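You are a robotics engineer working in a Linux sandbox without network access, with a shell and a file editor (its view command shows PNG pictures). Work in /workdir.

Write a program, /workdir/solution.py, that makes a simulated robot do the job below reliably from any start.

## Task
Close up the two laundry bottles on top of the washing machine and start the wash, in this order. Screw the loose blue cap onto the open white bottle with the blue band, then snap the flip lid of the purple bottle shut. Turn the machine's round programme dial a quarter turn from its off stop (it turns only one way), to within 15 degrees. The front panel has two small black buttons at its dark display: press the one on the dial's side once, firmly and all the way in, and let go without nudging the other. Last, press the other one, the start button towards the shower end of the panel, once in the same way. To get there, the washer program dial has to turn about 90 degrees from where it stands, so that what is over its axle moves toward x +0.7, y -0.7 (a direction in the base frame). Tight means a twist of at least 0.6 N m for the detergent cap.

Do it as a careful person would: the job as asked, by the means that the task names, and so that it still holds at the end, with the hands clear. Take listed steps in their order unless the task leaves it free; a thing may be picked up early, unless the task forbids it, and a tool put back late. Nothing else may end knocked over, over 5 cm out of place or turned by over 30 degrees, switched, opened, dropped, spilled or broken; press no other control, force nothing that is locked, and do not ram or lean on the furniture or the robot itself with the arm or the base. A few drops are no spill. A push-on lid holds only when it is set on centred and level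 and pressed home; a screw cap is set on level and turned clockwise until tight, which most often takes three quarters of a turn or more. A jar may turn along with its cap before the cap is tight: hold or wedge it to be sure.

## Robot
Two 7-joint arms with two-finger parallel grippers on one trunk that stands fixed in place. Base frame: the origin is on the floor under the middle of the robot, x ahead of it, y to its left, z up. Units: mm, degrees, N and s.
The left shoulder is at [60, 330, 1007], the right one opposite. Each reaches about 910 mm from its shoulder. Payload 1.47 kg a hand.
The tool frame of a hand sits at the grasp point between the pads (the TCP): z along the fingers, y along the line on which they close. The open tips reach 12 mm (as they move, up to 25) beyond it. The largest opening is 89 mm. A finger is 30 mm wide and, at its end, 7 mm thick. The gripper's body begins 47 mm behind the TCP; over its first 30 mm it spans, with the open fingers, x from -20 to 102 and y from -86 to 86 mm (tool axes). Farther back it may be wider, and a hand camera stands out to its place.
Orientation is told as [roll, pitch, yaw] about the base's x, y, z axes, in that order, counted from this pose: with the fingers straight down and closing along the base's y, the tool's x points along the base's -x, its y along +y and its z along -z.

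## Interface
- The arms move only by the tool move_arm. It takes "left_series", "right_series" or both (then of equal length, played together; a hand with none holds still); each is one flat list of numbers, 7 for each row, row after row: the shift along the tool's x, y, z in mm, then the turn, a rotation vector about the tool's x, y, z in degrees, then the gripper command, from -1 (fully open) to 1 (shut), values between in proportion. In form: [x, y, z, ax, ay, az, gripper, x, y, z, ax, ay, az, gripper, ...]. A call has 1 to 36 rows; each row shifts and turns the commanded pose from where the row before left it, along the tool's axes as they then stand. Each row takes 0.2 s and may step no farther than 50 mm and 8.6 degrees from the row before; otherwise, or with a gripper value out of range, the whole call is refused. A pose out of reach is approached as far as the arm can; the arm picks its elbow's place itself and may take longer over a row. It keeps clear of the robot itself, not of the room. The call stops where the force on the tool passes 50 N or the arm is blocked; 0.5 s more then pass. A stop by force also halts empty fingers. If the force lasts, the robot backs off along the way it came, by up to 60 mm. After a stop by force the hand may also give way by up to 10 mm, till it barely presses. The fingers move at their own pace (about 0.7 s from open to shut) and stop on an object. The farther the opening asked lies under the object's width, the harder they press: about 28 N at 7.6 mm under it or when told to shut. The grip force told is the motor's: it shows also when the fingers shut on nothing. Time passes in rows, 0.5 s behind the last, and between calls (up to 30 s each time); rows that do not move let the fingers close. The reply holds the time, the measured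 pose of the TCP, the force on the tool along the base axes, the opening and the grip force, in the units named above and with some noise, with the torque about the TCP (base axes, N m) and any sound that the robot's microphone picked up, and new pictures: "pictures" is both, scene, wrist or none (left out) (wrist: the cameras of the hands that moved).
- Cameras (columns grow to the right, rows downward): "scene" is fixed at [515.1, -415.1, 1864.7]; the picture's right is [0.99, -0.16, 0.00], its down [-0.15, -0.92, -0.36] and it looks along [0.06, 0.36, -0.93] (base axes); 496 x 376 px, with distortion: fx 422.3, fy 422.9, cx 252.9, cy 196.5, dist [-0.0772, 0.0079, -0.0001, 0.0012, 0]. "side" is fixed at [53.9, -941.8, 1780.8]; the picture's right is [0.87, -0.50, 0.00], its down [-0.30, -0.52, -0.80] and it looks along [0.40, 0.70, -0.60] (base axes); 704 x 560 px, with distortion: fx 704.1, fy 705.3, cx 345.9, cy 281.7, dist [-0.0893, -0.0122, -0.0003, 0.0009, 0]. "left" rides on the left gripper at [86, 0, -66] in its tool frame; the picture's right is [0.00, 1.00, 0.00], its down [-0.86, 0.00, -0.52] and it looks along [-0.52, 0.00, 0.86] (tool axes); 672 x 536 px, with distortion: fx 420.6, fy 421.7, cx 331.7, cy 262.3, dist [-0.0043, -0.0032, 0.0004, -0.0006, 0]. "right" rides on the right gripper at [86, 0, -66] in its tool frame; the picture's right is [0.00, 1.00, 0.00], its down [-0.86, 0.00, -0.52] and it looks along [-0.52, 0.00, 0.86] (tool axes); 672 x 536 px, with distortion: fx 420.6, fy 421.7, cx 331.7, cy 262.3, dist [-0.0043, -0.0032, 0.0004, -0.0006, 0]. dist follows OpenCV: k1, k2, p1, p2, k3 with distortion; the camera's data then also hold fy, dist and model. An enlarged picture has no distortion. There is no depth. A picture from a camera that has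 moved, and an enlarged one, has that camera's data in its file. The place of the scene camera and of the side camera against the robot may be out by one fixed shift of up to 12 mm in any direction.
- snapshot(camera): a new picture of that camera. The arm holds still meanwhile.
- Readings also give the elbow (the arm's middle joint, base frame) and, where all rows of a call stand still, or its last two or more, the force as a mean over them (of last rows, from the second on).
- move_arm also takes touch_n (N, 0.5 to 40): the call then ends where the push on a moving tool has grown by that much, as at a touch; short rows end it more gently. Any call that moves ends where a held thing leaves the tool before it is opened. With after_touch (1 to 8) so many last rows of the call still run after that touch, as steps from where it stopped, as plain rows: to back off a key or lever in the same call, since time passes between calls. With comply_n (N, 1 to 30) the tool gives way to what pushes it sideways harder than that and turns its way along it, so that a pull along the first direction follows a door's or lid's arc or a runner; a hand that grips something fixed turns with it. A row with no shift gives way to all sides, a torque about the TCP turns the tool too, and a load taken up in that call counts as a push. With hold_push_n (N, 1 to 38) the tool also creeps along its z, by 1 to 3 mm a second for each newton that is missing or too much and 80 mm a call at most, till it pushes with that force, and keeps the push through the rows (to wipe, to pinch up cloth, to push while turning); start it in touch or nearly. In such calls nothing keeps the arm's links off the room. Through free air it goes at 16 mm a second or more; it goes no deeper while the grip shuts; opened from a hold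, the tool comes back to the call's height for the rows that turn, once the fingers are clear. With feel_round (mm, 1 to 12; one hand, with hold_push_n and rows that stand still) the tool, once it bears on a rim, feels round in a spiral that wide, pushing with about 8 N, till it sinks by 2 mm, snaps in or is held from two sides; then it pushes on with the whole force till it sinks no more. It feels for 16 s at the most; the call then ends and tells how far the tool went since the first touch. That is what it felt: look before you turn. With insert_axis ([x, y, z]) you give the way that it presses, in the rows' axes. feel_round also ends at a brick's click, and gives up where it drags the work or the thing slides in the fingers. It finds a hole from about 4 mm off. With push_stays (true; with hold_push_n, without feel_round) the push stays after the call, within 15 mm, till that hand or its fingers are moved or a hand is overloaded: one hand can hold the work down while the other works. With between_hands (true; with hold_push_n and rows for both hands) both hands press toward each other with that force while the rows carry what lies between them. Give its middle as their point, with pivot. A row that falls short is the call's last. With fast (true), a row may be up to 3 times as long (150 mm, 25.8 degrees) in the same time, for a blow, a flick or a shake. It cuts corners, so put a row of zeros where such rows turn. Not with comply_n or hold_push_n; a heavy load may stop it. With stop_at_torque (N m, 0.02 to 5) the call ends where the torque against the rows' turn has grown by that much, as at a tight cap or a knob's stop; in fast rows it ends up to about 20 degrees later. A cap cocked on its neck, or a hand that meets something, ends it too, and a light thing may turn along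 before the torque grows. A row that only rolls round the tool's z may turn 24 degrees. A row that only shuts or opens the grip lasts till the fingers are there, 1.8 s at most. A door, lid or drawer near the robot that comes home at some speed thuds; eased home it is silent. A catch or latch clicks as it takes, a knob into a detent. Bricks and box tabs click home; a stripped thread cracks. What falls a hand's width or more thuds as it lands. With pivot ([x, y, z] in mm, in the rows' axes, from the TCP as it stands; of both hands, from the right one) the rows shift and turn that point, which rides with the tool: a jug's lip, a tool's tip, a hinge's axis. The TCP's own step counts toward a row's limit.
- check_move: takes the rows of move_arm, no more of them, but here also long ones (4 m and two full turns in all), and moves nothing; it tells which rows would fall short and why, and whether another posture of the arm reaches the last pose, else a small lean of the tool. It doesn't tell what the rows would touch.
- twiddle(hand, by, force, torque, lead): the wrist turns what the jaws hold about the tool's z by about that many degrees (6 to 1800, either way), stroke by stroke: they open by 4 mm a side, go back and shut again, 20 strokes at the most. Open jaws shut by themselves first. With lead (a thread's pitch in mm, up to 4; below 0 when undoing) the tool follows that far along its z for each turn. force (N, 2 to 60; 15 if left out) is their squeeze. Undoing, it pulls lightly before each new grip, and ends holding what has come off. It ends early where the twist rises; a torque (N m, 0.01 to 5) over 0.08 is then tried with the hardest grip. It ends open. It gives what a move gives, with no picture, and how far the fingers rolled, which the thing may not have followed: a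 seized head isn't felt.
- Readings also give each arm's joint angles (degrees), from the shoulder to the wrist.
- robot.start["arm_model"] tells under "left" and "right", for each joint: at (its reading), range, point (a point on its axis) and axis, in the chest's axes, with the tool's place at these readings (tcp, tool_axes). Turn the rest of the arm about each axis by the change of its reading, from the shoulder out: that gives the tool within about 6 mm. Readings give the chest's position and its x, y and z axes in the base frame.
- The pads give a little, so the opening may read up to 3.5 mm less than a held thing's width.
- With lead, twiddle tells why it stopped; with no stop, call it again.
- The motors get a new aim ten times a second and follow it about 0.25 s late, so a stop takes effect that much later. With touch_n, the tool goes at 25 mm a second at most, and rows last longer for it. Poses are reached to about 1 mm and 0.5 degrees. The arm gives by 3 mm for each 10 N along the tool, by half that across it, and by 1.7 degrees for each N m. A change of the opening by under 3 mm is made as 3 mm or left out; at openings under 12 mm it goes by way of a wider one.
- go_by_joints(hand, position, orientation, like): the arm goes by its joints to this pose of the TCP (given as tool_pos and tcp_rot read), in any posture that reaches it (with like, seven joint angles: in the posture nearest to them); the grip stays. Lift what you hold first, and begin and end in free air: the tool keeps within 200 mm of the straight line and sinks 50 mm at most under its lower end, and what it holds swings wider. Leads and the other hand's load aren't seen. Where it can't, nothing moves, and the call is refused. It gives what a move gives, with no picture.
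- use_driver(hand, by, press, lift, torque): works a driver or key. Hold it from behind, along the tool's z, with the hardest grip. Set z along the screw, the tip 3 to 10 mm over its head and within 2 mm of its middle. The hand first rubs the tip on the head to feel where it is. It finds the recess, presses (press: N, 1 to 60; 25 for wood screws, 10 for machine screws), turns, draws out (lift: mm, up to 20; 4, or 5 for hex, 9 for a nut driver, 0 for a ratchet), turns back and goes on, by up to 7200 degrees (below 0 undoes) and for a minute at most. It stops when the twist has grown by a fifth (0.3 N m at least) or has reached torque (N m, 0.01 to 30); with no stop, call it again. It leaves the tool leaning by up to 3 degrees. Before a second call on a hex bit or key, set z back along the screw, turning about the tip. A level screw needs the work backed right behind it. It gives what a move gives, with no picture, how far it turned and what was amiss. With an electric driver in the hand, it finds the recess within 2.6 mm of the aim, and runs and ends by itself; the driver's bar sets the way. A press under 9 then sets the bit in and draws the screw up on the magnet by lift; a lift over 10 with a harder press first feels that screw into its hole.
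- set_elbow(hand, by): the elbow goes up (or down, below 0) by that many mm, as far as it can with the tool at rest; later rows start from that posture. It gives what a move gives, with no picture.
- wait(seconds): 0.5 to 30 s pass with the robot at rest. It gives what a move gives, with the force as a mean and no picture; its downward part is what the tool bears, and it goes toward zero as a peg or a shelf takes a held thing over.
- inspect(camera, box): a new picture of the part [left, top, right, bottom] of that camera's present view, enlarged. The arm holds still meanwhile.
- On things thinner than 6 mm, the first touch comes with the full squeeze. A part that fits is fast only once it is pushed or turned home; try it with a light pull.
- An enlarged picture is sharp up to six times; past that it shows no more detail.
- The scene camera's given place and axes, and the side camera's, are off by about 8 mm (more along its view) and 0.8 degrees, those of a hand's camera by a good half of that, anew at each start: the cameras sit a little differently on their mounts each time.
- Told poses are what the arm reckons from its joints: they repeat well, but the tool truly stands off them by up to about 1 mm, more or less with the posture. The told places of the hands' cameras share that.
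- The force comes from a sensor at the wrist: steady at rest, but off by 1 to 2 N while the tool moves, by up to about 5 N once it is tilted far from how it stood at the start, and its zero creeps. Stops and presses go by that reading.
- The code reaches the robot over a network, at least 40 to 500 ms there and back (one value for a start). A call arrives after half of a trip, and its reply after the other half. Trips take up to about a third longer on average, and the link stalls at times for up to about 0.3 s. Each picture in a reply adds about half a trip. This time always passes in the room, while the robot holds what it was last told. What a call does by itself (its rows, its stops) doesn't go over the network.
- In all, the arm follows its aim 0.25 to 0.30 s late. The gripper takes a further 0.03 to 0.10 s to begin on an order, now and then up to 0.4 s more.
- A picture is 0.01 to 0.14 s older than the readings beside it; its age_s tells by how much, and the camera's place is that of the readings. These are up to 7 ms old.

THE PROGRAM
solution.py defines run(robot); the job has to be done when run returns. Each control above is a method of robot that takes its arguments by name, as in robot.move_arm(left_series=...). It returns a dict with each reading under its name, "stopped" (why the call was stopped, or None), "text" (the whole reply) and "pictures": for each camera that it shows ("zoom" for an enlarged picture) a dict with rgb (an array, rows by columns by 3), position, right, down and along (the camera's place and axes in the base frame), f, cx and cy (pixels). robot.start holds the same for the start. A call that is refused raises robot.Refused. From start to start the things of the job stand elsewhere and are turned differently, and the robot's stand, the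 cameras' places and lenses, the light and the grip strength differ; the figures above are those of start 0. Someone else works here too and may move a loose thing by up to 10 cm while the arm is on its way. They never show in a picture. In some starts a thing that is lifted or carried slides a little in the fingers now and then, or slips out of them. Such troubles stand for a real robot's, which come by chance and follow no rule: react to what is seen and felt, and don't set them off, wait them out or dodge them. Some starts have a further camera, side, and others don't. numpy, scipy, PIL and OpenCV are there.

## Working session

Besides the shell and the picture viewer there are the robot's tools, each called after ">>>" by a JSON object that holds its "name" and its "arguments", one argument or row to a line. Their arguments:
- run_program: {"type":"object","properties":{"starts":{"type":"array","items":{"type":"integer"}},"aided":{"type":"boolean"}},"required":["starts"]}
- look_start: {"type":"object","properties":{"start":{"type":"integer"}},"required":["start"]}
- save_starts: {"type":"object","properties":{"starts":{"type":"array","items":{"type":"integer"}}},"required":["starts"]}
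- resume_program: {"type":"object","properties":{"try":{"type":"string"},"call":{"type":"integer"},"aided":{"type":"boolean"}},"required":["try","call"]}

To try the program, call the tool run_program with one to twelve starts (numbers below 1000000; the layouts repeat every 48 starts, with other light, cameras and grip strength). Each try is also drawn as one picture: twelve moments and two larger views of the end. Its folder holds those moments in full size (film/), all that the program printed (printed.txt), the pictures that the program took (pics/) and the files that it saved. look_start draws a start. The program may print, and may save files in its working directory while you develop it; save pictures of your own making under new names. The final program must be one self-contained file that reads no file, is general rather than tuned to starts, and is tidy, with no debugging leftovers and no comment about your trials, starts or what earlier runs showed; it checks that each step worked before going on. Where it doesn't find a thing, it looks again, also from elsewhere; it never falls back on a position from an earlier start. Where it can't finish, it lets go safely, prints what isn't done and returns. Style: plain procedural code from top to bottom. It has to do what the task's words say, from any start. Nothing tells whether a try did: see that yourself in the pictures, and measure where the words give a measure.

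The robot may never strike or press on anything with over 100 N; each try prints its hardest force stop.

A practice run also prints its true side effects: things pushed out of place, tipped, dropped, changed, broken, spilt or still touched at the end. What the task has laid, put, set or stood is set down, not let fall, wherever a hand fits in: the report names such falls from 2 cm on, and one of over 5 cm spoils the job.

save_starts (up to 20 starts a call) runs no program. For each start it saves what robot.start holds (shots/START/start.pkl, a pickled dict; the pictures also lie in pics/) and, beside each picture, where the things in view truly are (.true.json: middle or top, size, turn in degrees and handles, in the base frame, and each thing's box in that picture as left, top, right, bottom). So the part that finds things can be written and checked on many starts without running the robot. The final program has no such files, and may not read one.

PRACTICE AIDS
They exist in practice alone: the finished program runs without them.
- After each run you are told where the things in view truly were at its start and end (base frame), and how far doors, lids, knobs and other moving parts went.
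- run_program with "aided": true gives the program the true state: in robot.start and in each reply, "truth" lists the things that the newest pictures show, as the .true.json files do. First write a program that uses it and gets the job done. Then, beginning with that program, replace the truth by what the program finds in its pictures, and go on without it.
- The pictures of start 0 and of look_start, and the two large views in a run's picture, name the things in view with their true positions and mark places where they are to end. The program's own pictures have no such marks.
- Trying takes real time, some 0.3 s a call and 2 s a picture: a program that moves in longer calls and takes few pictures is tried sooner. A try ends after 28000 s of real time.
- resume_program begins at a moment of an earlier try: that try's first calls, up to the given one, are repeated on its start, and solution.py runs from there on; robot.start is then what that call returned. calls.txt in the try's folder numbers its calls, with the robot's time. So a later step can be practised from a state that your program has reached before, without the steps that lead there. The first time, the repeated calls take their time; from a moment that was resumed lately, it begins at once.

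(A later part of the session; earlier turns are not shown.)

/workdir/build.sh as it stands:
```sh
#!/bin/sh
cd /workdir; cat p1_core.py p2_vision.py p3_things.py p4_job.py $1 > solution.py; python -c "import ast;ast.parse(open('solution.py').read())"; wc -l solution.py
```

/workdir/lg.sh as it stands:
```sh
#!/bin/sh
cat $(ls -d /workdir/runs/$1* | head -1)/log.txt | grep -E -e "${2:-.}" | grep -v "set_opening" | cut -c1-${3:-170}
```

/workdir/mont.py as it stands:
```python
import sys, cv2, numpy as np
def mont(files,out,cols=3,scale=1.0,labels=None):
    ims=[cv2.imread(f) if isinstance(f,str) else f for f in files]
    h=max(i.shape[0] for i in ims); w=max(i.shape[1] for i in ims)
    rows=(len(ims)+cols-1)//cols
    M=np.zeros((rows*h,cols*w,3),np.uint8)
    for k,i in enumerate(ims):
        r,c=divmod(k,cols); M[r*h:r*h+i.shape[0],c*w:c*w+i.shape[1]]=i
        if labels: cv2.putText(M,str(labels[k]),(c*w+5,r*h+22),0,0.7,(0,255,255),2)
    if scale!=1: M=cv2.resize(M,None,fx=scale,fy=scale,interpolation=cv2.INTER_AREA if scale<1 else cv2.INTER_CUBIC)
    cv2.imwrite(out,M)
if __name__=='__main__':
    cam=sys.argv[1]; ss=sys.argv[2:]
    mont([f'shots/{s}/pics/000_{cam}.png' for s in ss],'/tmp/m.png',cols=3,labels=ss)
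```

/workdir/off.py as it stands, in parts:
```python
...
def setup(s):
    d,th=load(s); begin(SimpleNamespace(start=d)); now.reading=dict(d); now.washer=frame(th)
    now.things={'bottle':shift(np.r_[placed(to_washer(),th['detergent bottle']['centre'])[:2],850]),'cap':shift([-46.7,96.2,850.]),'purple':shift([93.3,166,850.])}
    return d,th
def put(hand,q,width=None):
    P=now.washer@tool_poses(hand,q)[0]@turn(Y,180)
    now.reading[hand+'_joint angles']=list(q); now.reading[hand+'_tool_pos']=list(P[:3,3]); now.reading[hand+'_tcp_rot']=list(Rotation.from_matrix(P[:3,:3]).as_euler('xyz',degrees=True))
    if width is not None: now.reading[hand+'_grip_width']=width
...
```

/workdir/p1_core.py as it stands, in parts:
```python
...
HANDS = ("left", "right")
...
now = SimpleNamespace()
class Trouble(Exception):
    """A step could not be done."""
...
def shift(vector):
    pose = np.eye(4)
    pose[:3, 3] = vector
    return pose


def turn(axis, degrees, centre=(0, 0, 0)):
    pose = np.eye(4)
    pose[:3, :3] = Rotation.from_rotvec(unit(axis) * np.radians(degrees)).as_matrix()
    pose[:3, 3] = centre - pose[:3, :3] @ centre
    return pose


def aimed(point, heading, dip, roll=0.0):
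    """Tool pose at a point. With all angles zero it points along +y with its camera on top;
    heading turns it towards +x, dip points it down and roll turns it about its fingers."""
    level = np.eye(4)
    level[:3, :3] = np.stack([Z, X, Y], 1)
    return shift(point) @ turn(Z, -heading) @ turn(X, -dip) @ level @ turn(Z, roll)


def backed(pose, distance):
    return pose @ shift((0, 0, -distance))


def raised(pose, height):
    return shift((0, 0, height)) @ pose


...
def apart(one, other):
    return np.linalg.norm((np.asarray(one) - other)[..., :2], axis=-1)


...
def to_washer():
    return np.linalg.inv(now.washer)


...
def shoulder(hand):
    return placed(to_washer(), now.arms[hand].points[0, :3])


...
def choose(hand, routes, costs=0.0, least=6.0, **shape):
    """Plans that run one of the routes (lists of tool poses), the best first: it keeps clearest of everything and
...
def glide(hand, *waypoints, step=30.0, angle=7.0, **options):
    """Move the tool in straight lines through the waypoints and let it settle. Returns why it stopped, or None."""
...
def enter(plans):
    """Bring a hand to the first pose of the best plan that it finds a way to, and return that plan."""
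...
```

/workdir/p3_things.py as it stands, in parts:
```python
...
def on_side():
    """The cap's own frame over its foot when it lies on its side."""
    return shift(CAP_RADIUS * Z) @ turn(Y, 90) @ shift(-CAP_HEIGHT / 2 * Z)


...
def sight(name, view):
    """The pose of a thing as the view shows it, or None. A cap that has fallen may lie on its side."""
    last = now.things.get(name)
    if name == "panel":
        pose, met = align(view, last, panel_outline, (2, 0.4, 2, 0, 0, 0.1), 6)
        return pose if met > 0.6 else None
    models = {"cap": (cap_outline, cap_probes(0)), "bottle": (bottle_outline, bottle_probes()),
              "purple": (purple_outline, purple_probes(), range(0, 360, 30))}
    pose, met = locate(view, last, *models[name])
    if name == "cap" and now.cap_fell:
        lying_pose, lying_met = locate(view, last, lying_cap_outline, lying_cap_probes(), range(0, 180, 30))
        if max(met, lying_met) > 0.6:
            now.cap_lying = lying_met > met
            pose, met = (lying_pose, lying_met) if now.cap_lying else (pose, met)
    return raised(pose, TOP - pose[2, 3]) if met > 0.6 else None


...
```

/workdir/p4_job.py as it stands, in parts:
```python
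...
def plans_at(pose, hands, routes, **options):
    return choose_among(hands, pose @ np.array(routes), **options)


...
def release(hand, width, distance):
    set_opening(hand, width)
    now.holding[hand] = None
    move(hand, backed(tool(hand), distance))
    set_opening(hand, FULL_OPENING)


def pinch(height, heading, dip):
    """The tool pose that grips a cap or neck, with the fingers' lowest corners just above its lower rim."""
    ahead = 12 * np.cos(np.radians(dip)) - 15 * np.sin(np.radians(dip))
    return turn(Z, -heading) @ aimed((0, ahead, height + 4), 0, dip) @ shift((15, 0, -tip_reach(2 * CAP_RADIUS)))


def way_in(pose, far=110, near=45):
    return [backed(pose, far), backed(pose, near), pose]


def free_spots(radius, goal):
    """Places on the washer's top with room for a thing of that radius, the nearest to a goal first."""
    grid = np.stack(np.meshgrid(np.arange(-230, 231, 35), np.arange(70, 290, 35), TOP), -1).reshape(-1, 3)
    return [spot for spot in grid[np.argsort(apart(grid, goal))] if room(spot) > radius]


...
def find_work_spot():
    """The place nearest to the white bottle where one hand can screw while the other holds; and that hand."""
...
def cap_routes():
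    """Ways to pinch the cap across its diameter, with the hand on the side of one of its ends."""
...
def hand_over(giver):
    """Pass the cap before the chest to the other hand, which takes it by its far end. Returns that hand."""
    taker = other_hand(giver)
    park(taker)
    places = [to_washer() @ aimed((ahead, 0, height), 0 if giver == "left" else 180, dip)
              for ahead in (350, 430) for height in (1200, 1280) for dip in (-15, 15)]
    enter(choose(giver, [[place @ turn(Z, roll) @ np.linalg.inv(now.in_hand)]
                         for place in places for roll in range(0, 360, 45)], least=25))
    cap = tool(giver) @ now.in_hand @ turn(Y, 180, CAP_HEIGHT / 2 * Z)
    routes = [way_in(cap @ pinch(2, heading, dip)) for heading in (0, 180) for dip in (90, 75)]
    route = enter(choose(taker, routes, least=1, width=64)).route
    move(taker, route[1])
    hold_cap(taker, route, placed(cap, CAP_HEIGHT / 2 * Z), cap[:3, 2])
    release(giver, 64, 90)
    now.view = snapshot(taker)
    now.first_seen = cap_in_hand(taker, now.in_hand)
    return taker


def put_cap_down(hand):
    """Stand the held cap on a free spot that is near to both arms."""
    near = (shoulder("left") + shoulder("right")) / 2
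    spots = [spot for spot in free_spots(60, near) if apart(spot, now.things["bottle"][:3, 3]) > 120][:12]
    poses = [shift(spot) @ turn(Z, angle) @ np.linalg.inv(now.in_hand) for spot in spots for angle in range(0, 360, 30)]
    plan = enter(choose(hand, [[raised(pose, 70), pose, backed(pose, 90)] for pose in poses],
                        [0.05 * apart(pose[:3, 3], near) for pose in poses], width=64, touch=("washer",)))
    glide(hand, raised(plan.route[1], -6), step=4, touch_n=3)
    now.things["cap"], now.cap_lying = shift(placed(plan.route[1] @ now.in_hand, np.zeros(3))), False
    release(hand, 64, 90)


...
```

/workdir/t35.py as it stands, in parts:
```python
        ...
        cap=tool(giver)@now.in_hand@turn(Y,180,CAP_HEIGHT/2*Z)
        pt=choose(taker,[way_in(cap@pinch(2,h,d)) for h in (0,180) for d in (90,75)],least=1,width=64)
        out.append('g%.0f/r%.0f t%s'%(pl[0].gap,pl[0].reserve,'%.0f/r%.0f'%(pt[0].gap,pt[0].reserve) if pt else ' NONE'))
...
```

```bash
cd /workdir && export OMP_NUM_THREADS=1 OPENBLAS_NUM_THREADS=1 && cat > t37.py <<'E'
from off import *
import sys
def parked(h):
    side=1 if h=='left' else -1
    poses=[to_washer()@aimed((a,side*o,1270),hh,90) for a in (240,300) for o in (400,470) for hh in range(0,360,45)]
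    put(h,choose(h,[[p] for p in poses],least=20)[0].entry)
for s in range(int(sys.argv[1]),48,2):
    setup(s); spot,capper=find_work_spot(); now.things['bottle']=shift(spot); out=[]
    for h in HANDS: parked(h)
    del now.things['cap']
    for hand in HANDS:
      for dip in (35,45):
        now.in_hand=np.linalg.inv(pinch(2,90,dip)); now.things.pop('cap',None)
        near=(shoulder('left')+shoulder('right'))/2
        spots=[sp for sp in free_spots(60,near) if apart(sp,spot)>120][:12]
        poses=[shift(sp)@turn(Z,a)@np.linalg.inv(now.in_hand) for sp in spots for a in range(0,360,20)]
        pl=choose(hand,[[raised(p,70),p,backed(p,90)] for p in poses],[0.05*apart(p[:3,3],near) for p in poses],width=64,touch=('washer',))
        if not pl: out.append(f'{hand[0]}{dip} NONE'); continue
        now.things['cap']=shift((pl[0].route[1]@now.in_hand)[:3,3])
        pk=plans_at(now.things['cap'],[capper],**cap_routes())
        out.append('%s%d g%.0f r%.0f pick%s'%(hand[0],dip,pl[0].gap,pl[0].reserve,'%.0f'%pk[0].gap if pk else ' NONE'))
    print(s,capper[0],spot[:2].round(),' | '.join(out))
E
(python t37.py 0 > /tmp/a0.txt &  python t37.py 1 > /tmp/a1.txt; wait); sort -n /tmp/a0.txt /tmp/a1.txt | grep -E "NONE|^(21|22|25|31|32|33|40|45|0|1) "
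```

```text
0 l [-224.   83.] l35 g32 r42 pick25 | l45 g28 r46 pick25 | r35 g32 r52 pick18 | r45 g38 r56 pick18
1 l [-179.  251.] l35 g32 r35 pick25 | l45 g38 r39 pick25 | r35 g30 r39 pick25 | r45 g38 r52 pick25
21 l [-199.   55.] l35 g27 r38 pick25 | l45 g37 r42 pick25 | r35 g32 r38 pick25 | r45 g32 r40 pick25
22 l [-230.  105.] l35 g32 r40 pick25 | l45 g38 r40 pick25 | r35 g32 r64 pick25 | r45 g38 r61 pick25
25 l [-248.  120.] l35 g32 r38 pick25 | l45 g38 r42 pick25 | r35 g32 r70 pick25 | r45 g38 r67 pick25
31 l [-146.   83.] l35 g32 r54 pick25 | l45 g38 r46 pick22 | r35 g32 r32 pick22 | r45 NONE
32 l [-230.  140.] l35 g32 r41 pick25 | l45 g38 r38 pick25 | r35 g32 r69 pick25 | r45 g38 r66 pick25
33 l [-193.  164.] l35 g30 r32 pick25 | l45 g38 r36 pick25 | r35 g32 r65 pick25 | r45 g38 r71 pick25
40 l [-160.   70.] l35 g32 r33 pick25 | l45 g35 r48 pick23 | r35 g32 r38 pick23 | r45 g36 r37 pick23
45 l [-160.   70.] l35 g32 r25 pick25 | l45 g38 r35 pick25 | r35 g32 r38 pick23 | r45 g36 r37 pick23
```

```bash
cd /workdir && export OMP_NUM_THREADS=1 OPENBLAS_NUM_THREADS=1 && sed -i 's/for d in (90,75)\]/for d in (35,)]/' t35.py && python t35.py
```

```text
0 left g101/r40 t17/r16 | g97/r26 t22/r16 | g103/r55 t22/r26 | g100/r44 t20/r25 | g100/r72 t22/r26
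0 right g103/r47 t17/r16 | g98/r27 t22/r39 | g108/r68 t22/r34 | g100/r42 t19/r25 | g98/r82 t22/r23
1 left g101/r41 t18/r16 | g41/r26 t22/r16 | g110/r73 t22/r33 | g101/r46 t20/r25 | g100/r72 t22/r27
1 right g101/r42 t17/r16 | g98/r26 t11/r39 | g108/r70 t22/r29 | g100/r45 t19/r30 | g98/r82 t22/r26
3 left g100/r43 t17/r35 | g108/r68 t22/r26 | g103/r55 t22/r26 | g102/r52 t19/r23 | g76/r74 t22/r27
3 right g103/r47 t18/r15 | g98/r26 t11/r37 | g108/r68 t22/r37 | g100/r40 t20/r27 | g98/r82 t22/r30
21 left g101/r42 t17/r16 | g98/r26 t22/r39 | g108/r69 t22/r29 | g100/r45 t20/r24 | g98/r82 t23/r25
21 right g79/r41 t18/r16 | g98/r26 t22/r16 | g103/r54 t22/r26 | g75/r56 t20/r16 | g100/r72 t22/r26
40 left g102/r43 t18/r16 | g98/r26 t22/r38 | g109/r71 t22/r29 | g107/r67 t20/r29 | g99/r83 t22/r27
40 right g101/r41 t17/r16 | g98/r26 t22/r16 | g103/r54 t22/r27 | g52/r25 t20/r16 | g100/r72 t22/r27
11 left g101/r40 t17/r16 | g51/r26 t22/r16 | g110/r77 t22/r32 | g101/r46 t19/r27 | g100/r72 t22/r27
11 right g101/r41 t17/r16 | g98/r26 t13/r39 | g109/r71 t22/r34 | g50/r25 t20/r16 | g100/r73 t22/r28
```

```bash
cd /workdir && python - <<'E'
def sub(f,a,b,n=1):
    s=open(f).read(); assert s.count(a)==n,(f,a,s.count(a)); open(f,'w').write(s.replace(a,b))
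sub('p4_job.py','''    routes = [way_in(cap @ pinch(2, heading, dip)) for heading in (0, 180) for dip in (90, 75)]
    route = enter(choose(taker, routes, least=1, width=64)).route
''','''    route = enter(choose(taker, [way_in(cap @ pinch(0, heading, 35)) for heading in (0, 180)], width=64)).route
''')
sub('p4_job.py','''for spot in spots for angle in range(0, 360, 30)]''','''for spot in spots for angle in range(0, 360, 20)]''')
sub('p3_things.py','now.cap_lying = lying_met > met\n','now.cap_lying = lying_met > met + 0.12\n')
sub('p3_things.py','''        if max(met, lying_met) > 0.6:''','''        if max(met, lying_met - 0.12) > 0.6:''')
E
cat > exp_drop.py <<'E'
# dev only: lay the cap on its side or upside down once, then see whether it gets onto the bottle
_pick = pick_cap; _done = [False]; _routes = cap_routes
def cap_routes():
    if _done[0] or MODE() == "flip": return _routes()
    poses = [turn(Z, h) @ pinch(0, 90, 35) for h in range(0, 360, 20)]
    return dict(routes=[way_in(pose) + [raised(pose, 60)] for pose in poses], width=64, touch=("cap", "washer"))
def MODE():
    import os
    s = int(os.getcwd().split("start")[-1].split("/")[0]) if "start" in os.getcwd() else None
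    return "flip" if abs(now.washer[0, 1]) < 0.3 and now.robot.start["pictures"]["scene"]["rgb"].sum() % 3 else "side"
def pick_cap(capper):
    hand = _pick(capper)
    if not _done[0]:
        _done[0] = True
        rng = np.random.default_rng(int(now.robot.start["pictures"]["scene"]["rgb"].sum() % 1000))
        mode = MODE()
        print("MODE", mode)
        if mode == "flip":
            hand = hand_over(hand); put_cap_down(hand)
        else:
            b = now.things["bottle"][:3, 3]
            spots = [s for s in free_spots(50, (b + np.array([-47, 96, 850])) / 2) if apart(s, b) > 100][:14]
            poses = [shift(s + Z) @ turn(Z, a) @ on_side() @ np.linalg.inv(now.in_hand) for s in spots for a in range(0, 360, 30)]
            plan = enter(choose(hand, [[raised(p, 50), p] for p in poses], rng.uniform(0, 60, len(poses)), width=64, touch=("washer",)))
            glide(hand, plan.route[1], step=5, touch_n=3); release(hand, 64, 60)
        now.things.pop("cap", None); now.cap_fell = True
        raise Trouble("DEV drop")
    return hand
def screw_cap(): raise SystemExit
_r2 = _plain_run
def _plain_run(robot):
    try: _r2(robot)
    except SystemExit: print("All done (set on)")
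E
cat dbg.py exp_drop.py > /tmp/d.py; ./build.sh /tmp/d.py
```

```text
1585 solution.py
```

>>> {"name": "run_program", "arguments": {
  "starts": [21,31,0,9,5,14],
  "aided": true
}}

```text
start 21: the program ran to its end; ended at 254 s after 147 calls; force stops 0; side effects: none; picture: runs/024_start21/film.png
truly, at the start (base frame, mm): detergent bottle middle [298.0, 409.0, 945.0], turned -150.0 degrees; wool wash flip lid middle [590.0, 552.0, 1098.0], turned to 120.0 degrees (shut 0.0, open 150.0); washer program dial middle [497.0, 336.0, 783.0], turned to 0.0 degrees (shut 0.0, open 310.0); washer temperature button middle [632.0, 352.0, 758.0], slid to -0.0 (shut 0.0, open 3.0); washer start button middle [745.0, 352.0, 758.0], slid to -0.0 (shut 0.0, open 3.0)
truly, at the end (base frame, mm): detergent bottle middle [298.0, 408.0, 945.0], turned -150.0 degrees; wool wash flip lid middle [590.0, 552.0, 1098.0], turned to 120.0 degrees (shut 0.0, open 150.0); washer program dial middle [497.0, 336.0, 783.0], turned to 0.0 degrees (shut 0.0, open 310.0); washer temperature button middle [632.0, 352.0, 758.0], slid to -0.0 (shut 0.0, open 3.0); washer start button middle [745.0, 352.0, 758.0], slid to -0.0 (shut 0.0, open 3.0); detergent cap middle [298.0, 408.0, 1036.0], turned -110.0 degrees; wool wash middle [590.0, 520.0, 966.0], turned 0.0 degrees; toilet roll middle [381.0, 780.0, 1172.0], turned -27.0 degrees; detergent drawer middle [286.0, 442.0, 764.0], slid to 0.0 (shut 0.0, open 170.0); toilet roll middle [390.0, 780.0, 1027.0], turned 4.0 degrees; toilet roll middle [261.0, 783.0, 929.0], turned -90.0 degrees; toilet roll middle [521.0, 787.0, 1172.0], turned 20.0 degrees; toilet roll middle [388.0, 787.0, 929.0], turned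 -43.0 degrees; toilet roll middle [506.0, 787.0, 1027.0], turned 98.0 degrees
truly, parts that move: wool wash flip lid turns from 0 (shut) to 150 (open) degrees: 120 at the start, 120 to 120 on the way, 120 at the end; washer program dial turns from 0 (shut) to 310 (open) degrees: 0 at the start, 0 to 0 on the way, 0 at the end; washer temperature button slides from 0 (shut) to 3 (open) mm: -0 at the start, -0 to -0 on the way, -0 at the end; washer start button slides from 0 (shut) to 3 (open) mm: -0 at the start, -0 to -0 on the way, -0 at the end; detergent drawer slides from 0 (shut) to 170 (open) mm: 0 at the start, 0 to 0 on the way, 0 at the end; washer door turns from 0 (shut) to 125 (open) degrees: 0 at the start, 0 to 0 on the way, 0 at the end; left tall cabinet door turns from 0 (shut) to 105 (open) degrees: 0 at the start, 0 to 0 on the way, 0 at the end
Trouble: DEV drop
All done (set on)

start 31: the program ran to its end; ended at 259 s after 131 calls; force stops 0; side effects: none; picture: runs/024_start31/film.png
truly, at the start (base frame, mm): detergent bottle middle [351.0, 437.0, 945.0], turned 122.0 degrees; wool wash flip lid middle [590.0, 552.0, 1098.0], turned to 120.0 degrees (shut 0.0, open 150.0); washer program dial middle [497.0, 336.0, 783.0], turned to 0.0 degrees (shut 0.0, open 310.0); washer temperature button middle [632.0, 352.0, 758.0], slid to -0.0 (shut 0.0, open 3.0); washer start button middle [745.0, 352.0, 758.0], slid to -0.0 (shut 0.0, open 3.0); toilet roll middle [381.0, 780.0, 1172.0], turned -27.0 degrees
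truly, at the end (base frame, mm): detergent bottle middle [349.0, 437.0, 945.0], turned 122.0 degrees; wool wash flip lid middle [590.0, 552.0, 1098.0], turned to 120.0 degrees (shut 0.0, open 150.0); washer program dial middle [497.0, 336.0, 783.0], turned to 0.0 degrees (shut 0.0, open 310.0); washer temperature button middle [632.0, 352.0, 758.0], slid to -0.0 (shut 0.0, open 3.0); washer start button middle [745.0, 352.0, 758.0], slid to -0.0 (shut 0.0, open 3.0); detergent cap middle [349.0, 437.0, 1036.0], turned -110.0 degrees; wool wash middle [590.0, 520.0, 966.0], turned 0.0 degrees; toilet roll middle [381.0, 780.0, 1172.0], turned -27.0 degrees; toilet roll middle [390.0, 780.0, 1027.0], turned 4.0 degrees; detergent drawer middle [286.0, 442.0, 764.0], slid to 0.0 (shut 0.0, open 170.0); toilet roll middle [521.0, 787.0, 1172.0], turned 20.0 degrees; toilet roll middle [506.0, 787.0, 1027.0], turned 98.0 degrees; toilet roll middle [388.0, 787.0, 929.0], turned -43.0 degrees; toilet roll middle [261.0, 783.0, 929.0], turned -90.0 degrees; jar lid middle [700.0, 624.0, 991.0], turned -90.0 degrees; toilet roll middle [504.0, 782.0, 929.0], turned 51.0 degrees
truly, parts that move: wool wash flip lid turns from 0 (shut) to 150 (open) degrees: 120 at the start, 120 to 120 on the way, 120 at the end; washer program dial turns from 0 (shut) to 310 (open) degrees: 0 at the start, 0 to 0 on the way, 0 at the end; washer temperature button slides from 0 (shut) to 3 (open) mm: -0 at the start, -0 to -0 on the way, -0 at the end; washer start button slides from 0 (shut) to 3 (open) mm: -0 at the start, -0 to -0 on the way, -0 at the end; detergent drawer slides from 0 (shut) to 170 (open) mm: 0 at the start, 0 to 0 on the way, 0 at the end; shower door turns from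 0 (shut) to 88 (open) degrees: 0 at the start, 0 to 0 on the way, 0 at the end; washer door turns from 0 (shut) to 125 (open) degrees: 0 at the start, 0 to 0 on the way, 0 at the end; left tall cabinet door turns from 0 (shut) to 105 (open) degrees: 0 at the start, 0 to 0 on the way, 0 at the end
Trouble: DEV drop
All done (set on)

start 0: the program ran to its end; ended at 90 s after 49 calls; force stops 0; side effects: none; picture: runs/024_start0/film.png
truly, at the start (base frame, mm): detergent bottle middle [537.0, 81.0, 945.0], turned -37.0 degrees; wool wash flip lid middle [843.0, -62.0, 1098.0], turned to 120.0 degrees (shut 0.0, open 150.0); washer program dial middle [625.0, -149.0, 783.0], turned to 0.0 degrees (shut 0.0, open 310.0); washer temperature button middle [731.0, -233.0, 758.0], slid to -0.0 (shut 0.0, open 3.0); washer start button middle [811.0, -313.0, 758.0], slid to -0.0 (shut 0.0, open 3.0); detergent cap middle [672.0, -35.0, 861.0], turned -135.0 degrees; toilet roll middle [856.0, 247.0, 1172.0], turned -72.0 degrees
truly, at the end (base frame, mm): detergent bottle middle [538.0, 79.0, 945.0], turned -37.0 degrees; wool wash flip lid middle [843.0, -62.0, 1098.0], turned to 120.0 degrees (shut 0.0, open 150.0); washer program dial middle [625.0, -149.0, 783.0], turned to 0.0 degrees (shut 0.0, open 310.0); washer temperature button middle [731.0, -233.0, 758.0], slid to -0.0 (shut 0.0, open 3.0); washer start button middle [811.0, -313.0, 758.0], slid to -0.0 (shut 0.0, open 3.0); detergent cap middle [538.0, 79.0, 1036.0], turned -93.0 degrees; detergent drawer middle [550.0, 75.0, 764.0], slid to 0.0 (shut 0.0, open 170.0); wool wash middle [820.0, -85.0, 966.0], turned -45.0 degrees; toilet roll middle [856.0, 247.0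, 1172.0], turned -72.0 degrees; toilet roll middle [863.0, 241.0, 1027.0], turned -41.0 degrees; toilet roll middle [774.0, 334.0, 929.0], turned -135.0 degrees; toilet roll middle [866.0, 247.0, 929.0], turned -88.0 degrees; toilet roll middle [960.0, 153.0, 1172.0], turned -25.0 degrees
truly, parts that move: wool wash flip lid turns from 0 (shut) to 150 (open) degrees: 120 at the start, 120 to 120 on the way, 120 at the end; washer program dial turns from 0 (shut) to 310 (open) degrees: 0 at the start, 0 to 0 on the way, 0 at the end; washer temperature button slides from 0 (shut) to 3 (open) mm: -0 at the start, -0 to -0 on the way, -0 at the end; washer start button slides from 0 (shut) to 3 (open) mm: -0 at the start, -0 to -0 on the way, -0 at the end; detergent drawer slides from 0 (shut) to 170 (open) mm: 0 at the start, 0 to 0 on the way, 0 at the end; washer door turns from 0 (shut) to 125 (open) degrees: 0 at the start, 0 to 0 on the way, 0 at the end
Trouble: the arms find no clear way there
All done (set on)

start 9: the program ran to its end; ended at 87 s after 46 calls; force stops 0; side effects: none; picture: runs/024_start9/film.png
truly, at the start (base frame, mm): detergent bottle middle [604.0, 243.0, 945.0], turned 54.0 degrees; wool wash flip lid middle [808.0, -27.0, 1098.0], turned to 120.0 degrees (shut 0.0, open 150.0); washer program dial middle [589.0, -114.0, 783.0], turned to 0.0 degrees (shut 0.0, open 310.0); washer temperature button middle [696.0, -198.0, 758.0], slid to -0.0 (shut 0.0, open 3.0); washer start button middle [776.0, -278.0, 758.0], slid to -0.0 (shut 0.0, open 3.0)
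truly, at the end (base frame, mm): detergent bottle middle [604.0, 244.0, 945.0], turned 54.0 degrees; wool wash flip lid middle [808.0, -27.0, 1098.0], turned to 120.0 degrees (shut 0.0, open 150.0); washer program dial middle [589.0, -114.0, 783.0], turned to 0.0 degrees (shut 0.0, open 310.0); washer temperature button middle [696.0, -198.0, 758.0], slid to -0.0 (shut 0.0, open 3.0); washer start button middle [776.0, -278.0, 758.0], slid to -0.0 (shut 0.0, open 3.0); detergent cap middle [604.0, 244.0, 1036.0], turned -75.0 degrees; toilet roll middle [821.0, 282.0, 1172.0], turned -72.0 degrees; toilet roll middle [827.0, 276.0, 1027.0], turned -41.0 degrees; toilet roll middle [738.0, 369.0, 929.0], turned -135.0 degrees; toilet roll middle [831.0, 282.0, 929.0], turned -88.0 degrees; toilet roll middle [925.0, 188.0, 1172.0], turned -25.0 degrees; toilet roll middle [914.0, 199.0, 1027.0], turned 53.0 degrees; toilet roll middle [909.0, 196.0, 929.0], turned 6.0 degrees; wool wash middle [785.0, -49.0, 966.0], turned -45.0 degrees; detergent drawer middle [514.0, 111.0, 764.0], slid to 0.0 (shut 0.0, open 170.0); toilet roll middle [992.0, 112.0, 1027.0], turned 147.0 degrees
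truly, parts that move: wool wash flip lid turns from 0 (shut) to 150 (open) degrees: 120 at the start, 120 to 120 on the way, 120 at the end; washer program dial turns from 0 (shut) to 310 (open) degrees: 0 at the start, 0 to 0 on the way, 0 at the end; washer temperature button slides from 0 (shut) to 3 (open) mm: -0 at the start, -0 to -0 on the way, -0 at the end; washer start button slides from 0 (shut) to 3 (open) mm: -0 at the start, -0 to -0 on the way, -0 at the end; detergent drawer slides from 0 (shut) to 170 (open) mm: 0 at the start, 0 to 0 on the way, 0 at the end; washer door turns from 0 (shut) to 125 (open) degrees: 0 at the start, 0 to 0 on the way, 0 at the end; left tall cabinet door turns from 0 (shut) to 105 (open) degrees: 0 at the start, 0 to 0 on the way, 0 at the end
Trouble: the arms find no clear way there
All done (set on)

start 5: the program ran to its end; ended at 146 s after 65 calls; force stops 0; side effects: none; picture: runs/024_start5/film.png
truly, at the start (base frame, mm): detergent bottle middle [643.0, 221.0, 945.0], turned -164.0 degrees; wool wash flip lid middle [843.0, 9.0, 1098.0], turned to 120.0 degrees (shut 0.0, open 150.0); washer program dial middle [625.0, -78.0, 783.0], turned to 0.0 degrees (shut 0.0, open 310.0); washer temperature button middle [731.0, -162.0, 758.0], slid to -0.0 (shut 0.0, open 3.0); washer start button middle [811.0, -242.0, 758.0], slid to -0.0 (shut 0.0, open 3.0)
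truly, at the end (base frame, mm): detergent bottle middle [567.0, 196.0, 945.0], turned -164.0 degrees; wool wash flip lid middle [843.0, 9.0, 1098.0], turned to 120.0 degrees (shut 0.0, open 150.0); washer program dial middle [625.0, -78.0, 783.0], turned to 0.0 degrees (shut 0.0, open 310.0); washer temperature button middle [731.0, -162.0, 758.0], slid to -0.0 (shut 0.0, open 3.0); washer start button middle [811.0, -242.0, 758.0], slid to -0.0 (shut 0.0, open 3.0); detergent cap middle [567.0, 196.0, 1036.0], turned -111.0 degrees; toilet roll middle [856.0, 318.0, 1172.0], turned -72.0 degrees; toilet roll middle [863.0, 311.0, 1027.0], turned -41.0 degrees; toilet roll middle [773.0, 405.0, 929.0], turned -135.0 degrees; wool wash middle [820.0, -14.0, 966.0], turned -45.0 degrees; detergent drawer middle [550.0, 146.0, 764.0], slid to 0.0 (shut 0.0, open 170.0); toilet roll middle [866.0, 317.0, 929.0], turned -88.0 degrees; toilet roll middle [960.0, 223.0, 1172.0], turned -25.0 degrees; toilet roll middle [950.0, 234.0, 1027.0], turned 53.0 degrees; toilet roll middle [945.0, 232.0, 929.0], turned 6.0 degrees
truly, parts that move: wool wash flip lid turns from 0 (shut) to 150 (open) degrees: 120 at the start, 120 to 120 on the way, 120 at the end; washer program dial turns from 0 (shut) to 310 (open) degrees: 0 at the start, 0 to 0 on the way, 0 at the end; washer temperature button slides from 0 (shut) to 3 (open) mm: -0 at the start, -0 to -0 on the way, -0 at the end; washer start button slides from 0 (shut) to 3 (open) mm: -0 at the start, -0 to -0 on the way, -0 at the end; detergent drawer slides from 0 (shut) to 170 (open) mm: 0 at the start, 0 to 0 on the way, 0 at the end; left tall cabinet door turns from 0 (shut) to 105 (open) degrees: 0 at the start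, 0 to 0 on the way, 0 at the end; washer door turns from 0 (shut) to 125 (open) degrees: 0 at the start, 0 to 0 on the way, 0 at the end
Trouble: the arms find no clear way there
All done (set on)

start 14: the program ran to its end; ended at 88 s after 50 calls; force stops 0; side effects: none; picture: runs/024_start14/film.png
truly, at the start (base frame, mm): detergent bottle middle [504.0, 40.0, 945.0], turned 19.0 degrees; wool wash flip lid middle [737.0, -97.0, 1098.0], turned to 120.0 degrees (shut 0.0, open 150.0); washer program dial middle [519.0, -184.0, 783.0], turned to 0.0 degrees (shut 0.0, open 310.0); washer temperature button middle [625.0, -269.0, 758.0], slid to -0.0 (shut 0.0, open 3.0); washer start button middle [705.0, -348.0, 758.0], slid to -0.0 (shut 0.0, open 3.0); toilet roll middle [750.0, 212.0, 1172.0], turned -72.0 degrees; detergent cap middle [566.0, -71.0, 861.0], turned -135.0 degrees; toilet roll middle [757.0, 205.0, 1027.0], turned -41.0 degrees; wool wash middle [714.0, -120.0, 966.0], turned -45.0 degrees; toilet roll middle [854.0, 117.0, 1172.0], turned -25.0 degrees; left tall cabinet door middle [667.0, 184.0, 1586.0], turned to 0.0 degrees (shut 0.0, open 105.0); toilet roll middle [844.0, 128.0, 1027.0], turned 53.0 degrees
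truly, at the end (base frame, mm): detergent bottle middle [503.0, 41.0, 945.0], turned 19.0 degrees; wool wash flip lid middle [737.0, -97.0, 1098.0], turned to 120.0 degrees (shut 0.0, open 150.0); washer program dial middle [519.0, -184.0, 783.0], turned to 0.0 degrees (shut 0.0, open 310.0); washer temperature button middle [625.0, -269.0, 758.0], slid to -0.0 (shut 0.0, open 3.0); washer start button middle [705.0, -348.0, 758.0], slid to -0.0 (shut 0.0, open 3.0); detergent cap middle [503.0, 41.0, 1036.0], turned -115.0 degrees; toilet roll middle [750.0, 212.0, 1172.0], turned -72.0 degrees; toilet roll middle [757.0, 205.0, 1027.0], turned -41.0 degrees; wool wash middle [714.0, -120.0, 966.0], turned -45.0 degrees; toilet roll middle [854.0, 117.0, 1172.0], turned -25.0 degrees; toilet roll middle [844.0, 128.0, 1027.0], turned 53.0 degrees; toilet roll middle [667.0, 299.0, 929.0], turned -135.0 degrees; toilet roll middle [760.0, 211.0, 929.0], turned -88.0 degrees; detergent drawer middle [444.0, 40.0, 764.0], slid to 0.0 (shut 0.0, open 170.0); toilet roll middle [839.0, 126.0, 929.0], turned 6.0 degrees; jar lid middle [866.0, -124.0, 991.0], turned -135.0 degrees
truly, parts that move: wool wash flip lid turns from 0 (shut) to 150 (open) degrees: 120 at the start, 120 to 120 on the way, 120 at the end; washer program dial turns from 0 (shut) to 310 (open) degrees: 0 at the start, 0 to 0 on the way, 0 at the end; washer temperature button slides from 0 (shut) to 3 (open) mm: -0 at the start, -0 to -0 on the way, -0 at the end; washer start button slides from 0 (shut) to 3 (open) mm: -0 at the start, -0 to -0 on the way, -0 at the end; left tall cabinet door turns from 0 (shut) to 105 (open) degrees: 0 at the start, 0 to 0 on the way, 0 at the end; detergent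 drawer slides from 0 (shut) to 170 (open) mm: 0 at the start, 0 to 0 on the way, 0 at the end; washer door turns from 0 (shut) to 125 (open) degrees: 0 at the start, 0 to 0 on the way, 0 at the end
Trouble: the arms find no clear way there
All done (set on)
```

```bash
cd /workdir && sed -i 's/@ turn(Z, a) @ on_side() @ np/@ turn(Z, a) @ on_side() @ turn(Z, 180) @ np/; s/return "flip" if abs.*/return "side"/' exp_drop.py && cat dbg.py exp_drop.py > /tmp/d.py; ./build.sh /tmp/d.py
```

```text
1585 solution.py
```

>>> {"name": "run_program", "arguments": {
  "starts": [0,9,14,21],
  "aided": true
}}

```text
start 0: the program ran to its end; ended at 236 s after 133 calls; force stops 0; side effects: none; picture: runs/025_start0/film.png
truly, at the start (base frame, mm): detergent bottle middle [537.0, 81.0, 945.0], turned -37.0 degrees; wool wash flip lid middle [843.0, -62.0, 1098.0], turned to 120.0 degrees (shut 0.0, open 150.0); washer program dial middle [625.0, -149.0, 783.0], turned to 0.0 degrees (shut 0.0, open 310.0); washer temperature button middle [731.0, -233.0, 758.0], slid to -0.0 (shut 0.0, open 3.0); washer start button middle [811.0, -313.0, 758.0], slid to -0.0 (shut 0.0, open 3.0); detergent cap middle [672.0, -35.0, 861.0], turned -135.0 degrees; toilet roll middle [856.0, 247.0, 1172.0], turned -72.0 degrees
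truly, at the end (base frame, mm): detergent bottle middle [538.0, 91.0, 945.0], turned -37.0 degrees; wool wash flip lid middle [843.0, -62.0, 1098.0], turned to 120.0 degrees (shut 0.0, open 150.0); washer program dial middle [625.0, -149.0, 783.0], turned to 0.0 degrees (shut 0.0, open 310.0); washer temperature button middle [731.0, -233.0, 758.0], slid to -0.0 (shut 0.0, open 3.0); washer start button middle [811.0, -313.0, 758.0], slid to -0.0 (shut 0.0, open 3.0); detergent cap middle [538.0, 91.0, 1036.0], turned -89.0 degrees; detergent drawer middle [550.0, 75.0, 764.0], slid to 0.0 (shut 0.0, open 170.0); toilet roll middle [856.0, 247.0, 1172.0], turned -72.0 degrees; wool wash middle [820.0, -85.0, 966.0], turned -45.0 degrees; toilet roll middle [863.0, 241.0, 1027.0], turned -41.0 degrees; toilet roll middle [774.0, 334.0, 929.0], turned -135.0 degrees; toilet roll middle [866.0, 247.0, 929.0], turned -88.0 degrees; toilet roll middle [960.0, 153.0, 1172.0], turned -25.0 degrees
truly, parts that move: wool wash flip lid turns from 0 (shut) to 150 (open) degrees: 120 at the start, 120 to 120 on the way, 120 at the end; washer program dial turns from 0 (shut) to 310 (open) degrees: 0 at the start, 0 to 0 on the way, 0 at the end; washer temperature button slides from 0 (shut) to 3 (open) mm: -0 at the start, -0 to -0 on the way, -0 at the end; washer start button slides from 0 (shut) to 3 (open) mm: -0 at the start, -0 to -0 on the way, -0 at the end; detergent drawer slides from 0 (shut) to 170 (open) mm: 0 at the start, 0 to 0 on the way, 0 at the end; washer door turns from 0 (shut) to 125 (open) degrees: 0 at the start, 0 to 0 on the way, 0 at the end; left tall cabinet door turns from 0 (shut) to 105 (open) degrees: 0 at the start, 0 to 0 on the way,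 0 at the end
Trouble: DEV drop
Trouble: the cap does not go onto the neck
All done (set on)

start 9: the program ran to its end; ended at 127 s after 67 calls; force stops 0; side effects: none; picture: runs/025_start9/film.png
truly, at the start (base frame, mm): detergent bottle middle [604.0, 243.0, 945.0], turned 54.0 degrees; wool wash flip lid middle [808.0, -27.0, 1098.0], turned to 120.0 degrees (shut 0.0, open 150.0); washer program dial middle [589.0, -114.0, 783.0], turned to 0.0 degrees (shut 0.0, open 310.0); washer temperature button middle [696.0, -198.0, 758.0], slid to -0.0 (shut 0.0, open 3.0); washer start button middle [776.0, -278.0, 758.0], slid to -0.0 (shut 0.0, open 3.0)
truly, at the end (base frame, mm): detergent bottle middle [604.0, 244.0, 945.0], turned 53.0 degrees; wool wash flip lid middle [808.0, -27.0, 1098.0], turned to 120.0 degrees (shut 0.0, open 150.0); washer program dial middle [589.0, -114.0, 783.0], turned to 0.0 degrees (shut 0.0, open 310.0); washer temperature button middle [696.0, -198.0, 758.0], slid to -0.0 (shut 0.0, open 3.0); washer start button middle [776.0, -278.0, 758.0], slid to -0.0 (shut 0.0, open 3.0); detergent cap middle [604.0, 244.0, 1036.0], turned -96.0 degrees; toilet roll middle [821.0, 282.0, 1172.0], turned -72.0 degrees; toilet roll middle [827.0, 276.0, 1027.0], turned -41.0 degrees; toilet roll middle [738.0, 369.0, 929.0], turned -135.0 degrees; toilet roll middle [831.0, 282.0, 929.0], turned -88.0 degrees; toilet roll middle [925.0, 188.0, 1172.0], turned -25.0 degrees; toilet roll middle [914.0, 199.0, 1027.0], turned 53.0 degrees; wool wash middle [785.0, -49.0, 966.0], turned -45.0 degrees; toilet roll middle [909.0, 196.0, 929.0], turned 6.0 degrees; detergent drawer middle [514.0, 111.0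, 764.0], slid to 0.0 (shut 0.0, open 170.0); toilet roll middle [992.0, 112.0, 1027.0], turned 147.0 degrees
truly, parts that move: wool wash flip lid turns from 0 (shut) to 150 (open) degrees: 120 at the start, 120 to 120 on the way, 120 at the end; washer program dial turns from 0 (shut) to 310 (open) degrees: 0 at the start, 0 to 0 on the way, 0 at the end; washer temperature button slides from 0 (shut) to 3 (open) mm: -0 at the start, -0 to -0 on the way, -0 at the end; washer start button slides from 0 (shut) to 3 (open) mm: -0 at the start, -0 to -0 on the way, -0 at the end; detergent drawer slides from 0 (shut) to 170 (open) mm: 0 at the start, 0 to 0 on the way, 0 at the end; washer door turns from 0 (shut) to 125 (open) degrees: 0 at the start, 0 to 0 on the way, 0 at the end
Trouble: DEV drop
All done (set on)

start 14: the program ran to its end; ended at 149 s after 95 calls; force stops 0; side effects: none; picture: runs/025_start14/film.png
truly, at the start (base frame, mm): detergent bottle middle [504.0, 40.0, 945.0], turned 19.0 degrees; wool wash flip lid middle [737.0, -97.0, 1098.0], turned to 120.0 degrees (shut 0.0, open 150.0); washer program dial middle [519.0, -184.0, 783.0], turned to 0.0 degrees (shut 0.0, open 310.0); washer temperature button middle [625.0, -269.0, 758.0], slid to -0.0 (shut 0.0, open 3.0); washer start button middle [705.0, -348.0, 758.0], slid to -0.0 (shut 0.0, open 3.0); toilet roll middle [750.0, 212.0, 1172.0], turned -72.0 degrees; detergent cap middle [566.0, -71.0, 861.0], turned -135.0 degrees; toilet roll middle [757.0, 205.0, 1027.0], turned -41.0 degrees; wool wash middle [714.0, -120.0, 966.0], turned -45.0 degrees; toilet roll middle [854.0, 117.0, 1172.0], turned -25.0 degrees; left tall cabinet door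 middle [667.0, 184.0, 1586.0], turned to 0.0 degrees (shut 0.0, open 105.0); toilet roll middle [844.0, 128.0, 1027.0], turned 53.0 degrees
truly, at the end (base frame, mm): detergent bottle middle [505.0, 44.0, 945.0], turned 20.0 degrees; wool wash flip lid middle [737.0, -97.0, 1098.0], turned to 120.0 degrees (shut 0.0, open 150.0); washer program dial middle [519.0, -184.0, 783.0], turned to 0.0 degrees (shut 0.0, open 310.0); washer temperature button middle [625.0, -269.0, 758.0], slid to -0.0 (shut 0.0, open 3.0); washer start button middle [705.0, -348.0, 758.0], slid to -0.0 (shut 0.0, open 3.0); detergent cap middle [505.0, 44.0, 1036.0], turned -97.0 degrees; wool wash middle [714.0, -120.0, 966.0], turned -45.0 degrees; toilet roll middle [750.0, 212.0, 1172.0], turned -72.0 degrees; detergent drawer middle [444.0, 40.0, 764.0], slid to 0.0 (shut 0.0, open 170.0); toilet roll middle [757.0, 205.0, 1027.0], turned -41.0 degrees; toilet roll middle [854.0, 117.0, 1172.0], turned -25.0 degrees; toilet roll middle [667.0, 299.0, 929.0], turned -135.0 degrees; toilet roll middle [844.0, 128.0, 1027.0], turned 53.0 degrees; toilet roll middle [760.0, 211.0, 929.0], turned -88.0 degrees; jar lid middle [866.0, -124.0, 991.0], turned -135.0 degrees; toilet roll middle [839.0, 126.0, 929.0], turned 6.0 degrees
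truly, parts that move: wool wash flip lid turns from 0 (shut) to 150 (open) degrees: 120 at the start, 120 to 120 on the way, 120 at the end; washer program dial turns from 0 (shut) to 310 (open) degrees: 0 at the start, 0 to 0 on the way, 0 at the end; washer temperature button slides from 0 (shut) to 3 (open) mm: -0 at the start, -0 to -0 on the way, -0 at the end; washer start button slides from 0 (shut) to 3 (open) mm: -0 at the start, -0 to -0 on the way, -0 at the end; left tall cabinet door turns from 0 (shut) to 105 (open) degrees: 0 at the start, 0 to 0 on the way, 0 at the end; detergent drawer slides from 0 (shut) to 170 (open) mm: 0 at the start, 0 to 0 on the way, 0 at the end; washer door turns from 0 (shut) to 125 (open) degrees: 0 at the start, 0 to 0 on the way, 0 at the end
Trouble: DEV drop
All done (set on)

start 21: the program ran to its end; ended at 116 s after 58 calls; force stops 0; side effects: none; picture: runs/025_start21/film.png
truly, at the start (base frame, mm): detergent bottle middle [298.0, 409.0, 945.0], turned -150.0 degrees; wool wash flip lid middle [590.0, 552.0, 1098.0], turned to 120.0 degrees (shut 0.0, open 150.0); washer program dial middle [497.0, 336.0, 783.0], turned to 0.0 degrees (shut 0.0, open 310.0); washer temperature button middle [632.0, 352.0, 758.0], slid to -0.0 (shut 0.0, open 3.0); washer start button middle [745.0, 352.0, 758.0], slid to -0.0 (shut 0.0, open 3.0)
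truly, at the end (base frame, mm): detergent bottle middle [293.0, 412.0, 945.0], turned -149.0 degrees; wool wash flip lid middle [590.0, 552.0, 1098.0], turned to 120.0 degrees (shut 0.0, open 150.0); washer program dial middle [497.0, 336.0, 783.0], turned to 0.0 degrees (shut 0.0, open 310.0); washer temperature button middle [632.0, 352.0, 758.0], slid to -0.0 (shut 0.0, open 3.0); washer start button middle [745.0, 352.0, 758.0], slid to -0.0 (shut 0.0, open 3.0); detergent cap middle [293.0, 412.0, 1036.0], turned -38.0 degrees; wool wash middle [590.0, 520.0, 966.0], turned 0.0 degrees; detergent drawer middle [286.0, 442.0, 764.0], slid to 0.0 (shut 0.0, open 170.0); toilet roll middle [381.0, 780.0, 1172.0], turned -27.0 degrees; toilet roll middle [390.0, 780.0, 1027.0], turned 4.0 degrees; toilet roll middle [521.0, 787.0, 1172.0], turned 20.0 degrees; toilet roll middle [506.0, 787.0, 1027.0], turned 98.0 degrees
truly, parts that move: wool wash flip lid turns from 0 (shut) to 150 (open) degrees: 120 at the start, 120 to 120 on the way, 120 at the end; washer program dial turns from 0 (shut) to 310 (open) degrees: 0 at the start, 0 to 0 on the way, 0 at the end; washer temperature button slides from 0 (shut) to 3 (open) mm: -0 at the start, -0 to -0 on the way, -0 at the end; washer start button slides from 0 (shut) to 3 (open) mm: -0 at the start, -0 to -0 on the way, -0 at the end; detergent drawer slides from 0 (shut) to 170 (open) mm: 0 at the start, 0 to 0 on the way, 0 at the end; washer door turns from 0 (shut) to 125 (open) degrees: 0 at the start, 0 to 0 on the way, 0 at the end; left tall cabinet door turns from 0 (shut) to 105 (open) degrees: 0 at the start, 0 to 0 on the way, 0 at the end
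Trouble: DEV drop
All done (set on)
```

```bash
cd /workdir && for s in 0 9 14 21; do echo "=== $s"; ./lg.sh 025_start$s "MODE|see#.* cap|hollow|Trouble|rim|TRUE cap|in hand|SLIP" 130 | sed -n '/MODE/,$p' | tr '\n' ';' | sed 's/  */ /g' | cut -c1-1700; echo; done
```

```text
=== 0
MODE side; TRUE cap[-56. 69. 922.][135.0, 90]; TRUE cap[-56. 69. 872.][135.0, 90]; TRUE cap[-65. 69. 871.][136.0, 90];Trouble: DEV drop; see#42 cap 1.00 lying [-67. 68.1 850. ] yaw90.5 err[-1.6 -1.4]; see#52 cap 1.00 lying [-65.3 71. 850. ] yaw90.6 err[0.2 1.6]; see#54 cap 1.00 lying [-65.3 71.7 850. ] yaw90.8 err[0.1 2.3];hollow False;in hand 0.62 [ 0.8 -0.4 -8.6] tilt 0.8 rows [334.2 490.6]; TRUE cap[-65. 69. 931.][136.0, 90]; TRUE cap[-197. -3. 1116.][-77.0, 1]; TRUE cap[-204. 17. 1104.][-78.0, 1];in hand 0.98 [0.3 0.1 9.3] tilt 0.4 rows [327.9 496.7]; TRUE cap[-224. 90. 1054.][-77.0, 1]; TRUE cap[-224. 90. 1036.][-77.0, 1];#73 t131 rim_contact/rim_contact l p[-221.7 81.7 1053.6] F[-1.3 -0.7 5.7] Tz0.01 w42.9 ; TRUE cap[-223. 90. 1036.][-77.0, 0];rim contact [-0.9 0.3 0. ];#76 t137 rim_contact/rim_contact l p[-222.7 82.8 1053.6] F[-2.1 -0.3 6.3] Tz0.04 w42.9 ;rim contact [-1. -0.2 0. ];#79 t142 rim_contact/rim_contact l p[-224.6 83.7 1053.3] F[-1.4 -0.3 4.6] Tz-0.02 w42.9 ; TRUE cap[-226. 91. 1036.][-78.0, 0];rim contact [0.2 1. 0. ]; TRUE cap[-226. 92. 1051.][-78.0, 1];#82 t147 rim_contact/rim_contact l p[-224.5 85.3 1067.9] F[-0.8 0.3 6.4] Tz-0.04 w42.9 ;rim contact [-0.6 -0.8 0. ];#85 t152 rim_contact/rim_contact l p[-224.5 84.7 1064.6] F[-0.1 -0.1 0.6] Tz-0.01 w42.9 ; TRUE cap[-226. 92. 1048.][-78.0, 1];rim contact [-0.7 0.7 0. ]; TRUE cap[-228. 93. 1054.][-78.0, 1];#88 t158 rim_contact/rim_contact l p[-226.2 85.9 1053.6] F[-2.1 -0.6 6. ] Tz-0.01 w42.9 ;rim contact [-0.9 -0.4 0. ];#91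 t163 rim_contact/rim_contact l p[-227.2 85.2 1068. ] F[-0.5 -0.1 5.8] Tz0.01 w42.9 ;rim contact [-0.5 0.8 0. ]; TRUE cap[-230. 94. 1051.][-78.0, 1];#94 t168 rim_contact/rim_contact l 

=== 9
MODE side; TRUE cap[-90. 106. 922.][133.0, 90]; TRUE cap[-90. 103. 871.][136.0, 90];Trouble: DEV drop; see#39 cap 1.00 lying [-92.1 106.3 850. ] yaw91.3 err[-2.9 2.6]; see#51 cap 1.00 lying [-90. 104.2 850. ] yaw90.2 err[-0.8 0.4]; see#53 cap 1.00 lying [-89.8 104. 850. ] yaw90.4 err[-0.5 0.2];hollow False;in hand 0.67 [-1.9 -0.4 -1.9] tilt 7.2 rows [278.6 381.5]; TRUE cap[-90. 104. 931.][139.0, 90]; TRUE cap[-207. 192. 1141.][-96.0, 0]; TRUE cap[-209. 203. 1125.][-96.0, 0];in hand 0.75 [ 2.2 0.2 -0.2] tilt -0.6 rows [278.8 380.8]; TRUE cap[-235. 246. 1061.][-96.0, 1]; TRUE cap[-236. 247. 1036.][-96.0, 0];

=== 14
MODE side; TRUE cap[-20. 105. 873.][106.0, 90]; TRUE cap[-29. 111. 871.][105.0, 90];Trouble: DEV drop; see#39 cap 0.43 none; see#56 cap 1.00 lying [-24.6 112.1 850. ] yaw66.3 err[4. 1.3]; see#68 cap 1.00 lying [-29.1 111.9 850. ] yaw60.5 err[-0.5 1.1]; see#70 cap 1.00 lying [-29.2 111.8 850. ] yaw60.2 err[-0.6 1. ]; see#72 cap 1.00 lying [-29.7 111.7 850. ] yaw59.9 err[-1.1 0.8]; see#74 cap 1.00 lying [-29.3 111.6 850. ] yaw60.4 err[-0.7 0.7];hollow False;in hand 0.77 [-0.4 -0.1 -2.4] tilt 7.5 rows [281.5 383.9]; TRUE cap[-29. 112. 932.][105.0, 90]; TRUE cap[-171. 65. 1142.][-97.0, 1]; TRUE cap[-174. 75. 1125.][-97.0, 0];in hand 0.63 [1.7 0.1 0.4] tilt -0.7 rows [281.8 384.1]; TRUE cap[-174. 126. 1062.][-97.0, 0];

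=== 21
MODE side; TRUE cap[-46. 81. 912.][-136.0, 67]; TRUE cap[-21. 70. 922.][1.0, 90]; TRUE cap[-21. 71. 871.][0.0, 90];Trouble: DEV drop; see#40 cap 1.00 lying [-22.8 70.6 850. ] yaw87.1 err[-1.2 -0.5]; see#42 cap 1.00 lying [-21.6 70.3 850. ] yaw89.9 err[-0.1 -0.7]; see#44 cap 1.00 lying [-21.4 70.4 850. ] yaw89.9 err[ 0.1 -0.7];hollow False;in hand 0.72 [-1.7 -0.8 -2.7] tilt 7.0 rows [284.1 385.1]; TRUE cap[-23. 71. 931.][0.0, 90]; TRUE cap[-143. 23. 1141.][-38.0, 0]; TRUE cap[-156. 31. 1124.][-38.0, 0];in hand 0.67 [1.1 0.4 0.1] tilt -0.5 rows [283.9 385.2]; TRUE cap[-201. 57. 1061.][-38.0, 0];
```

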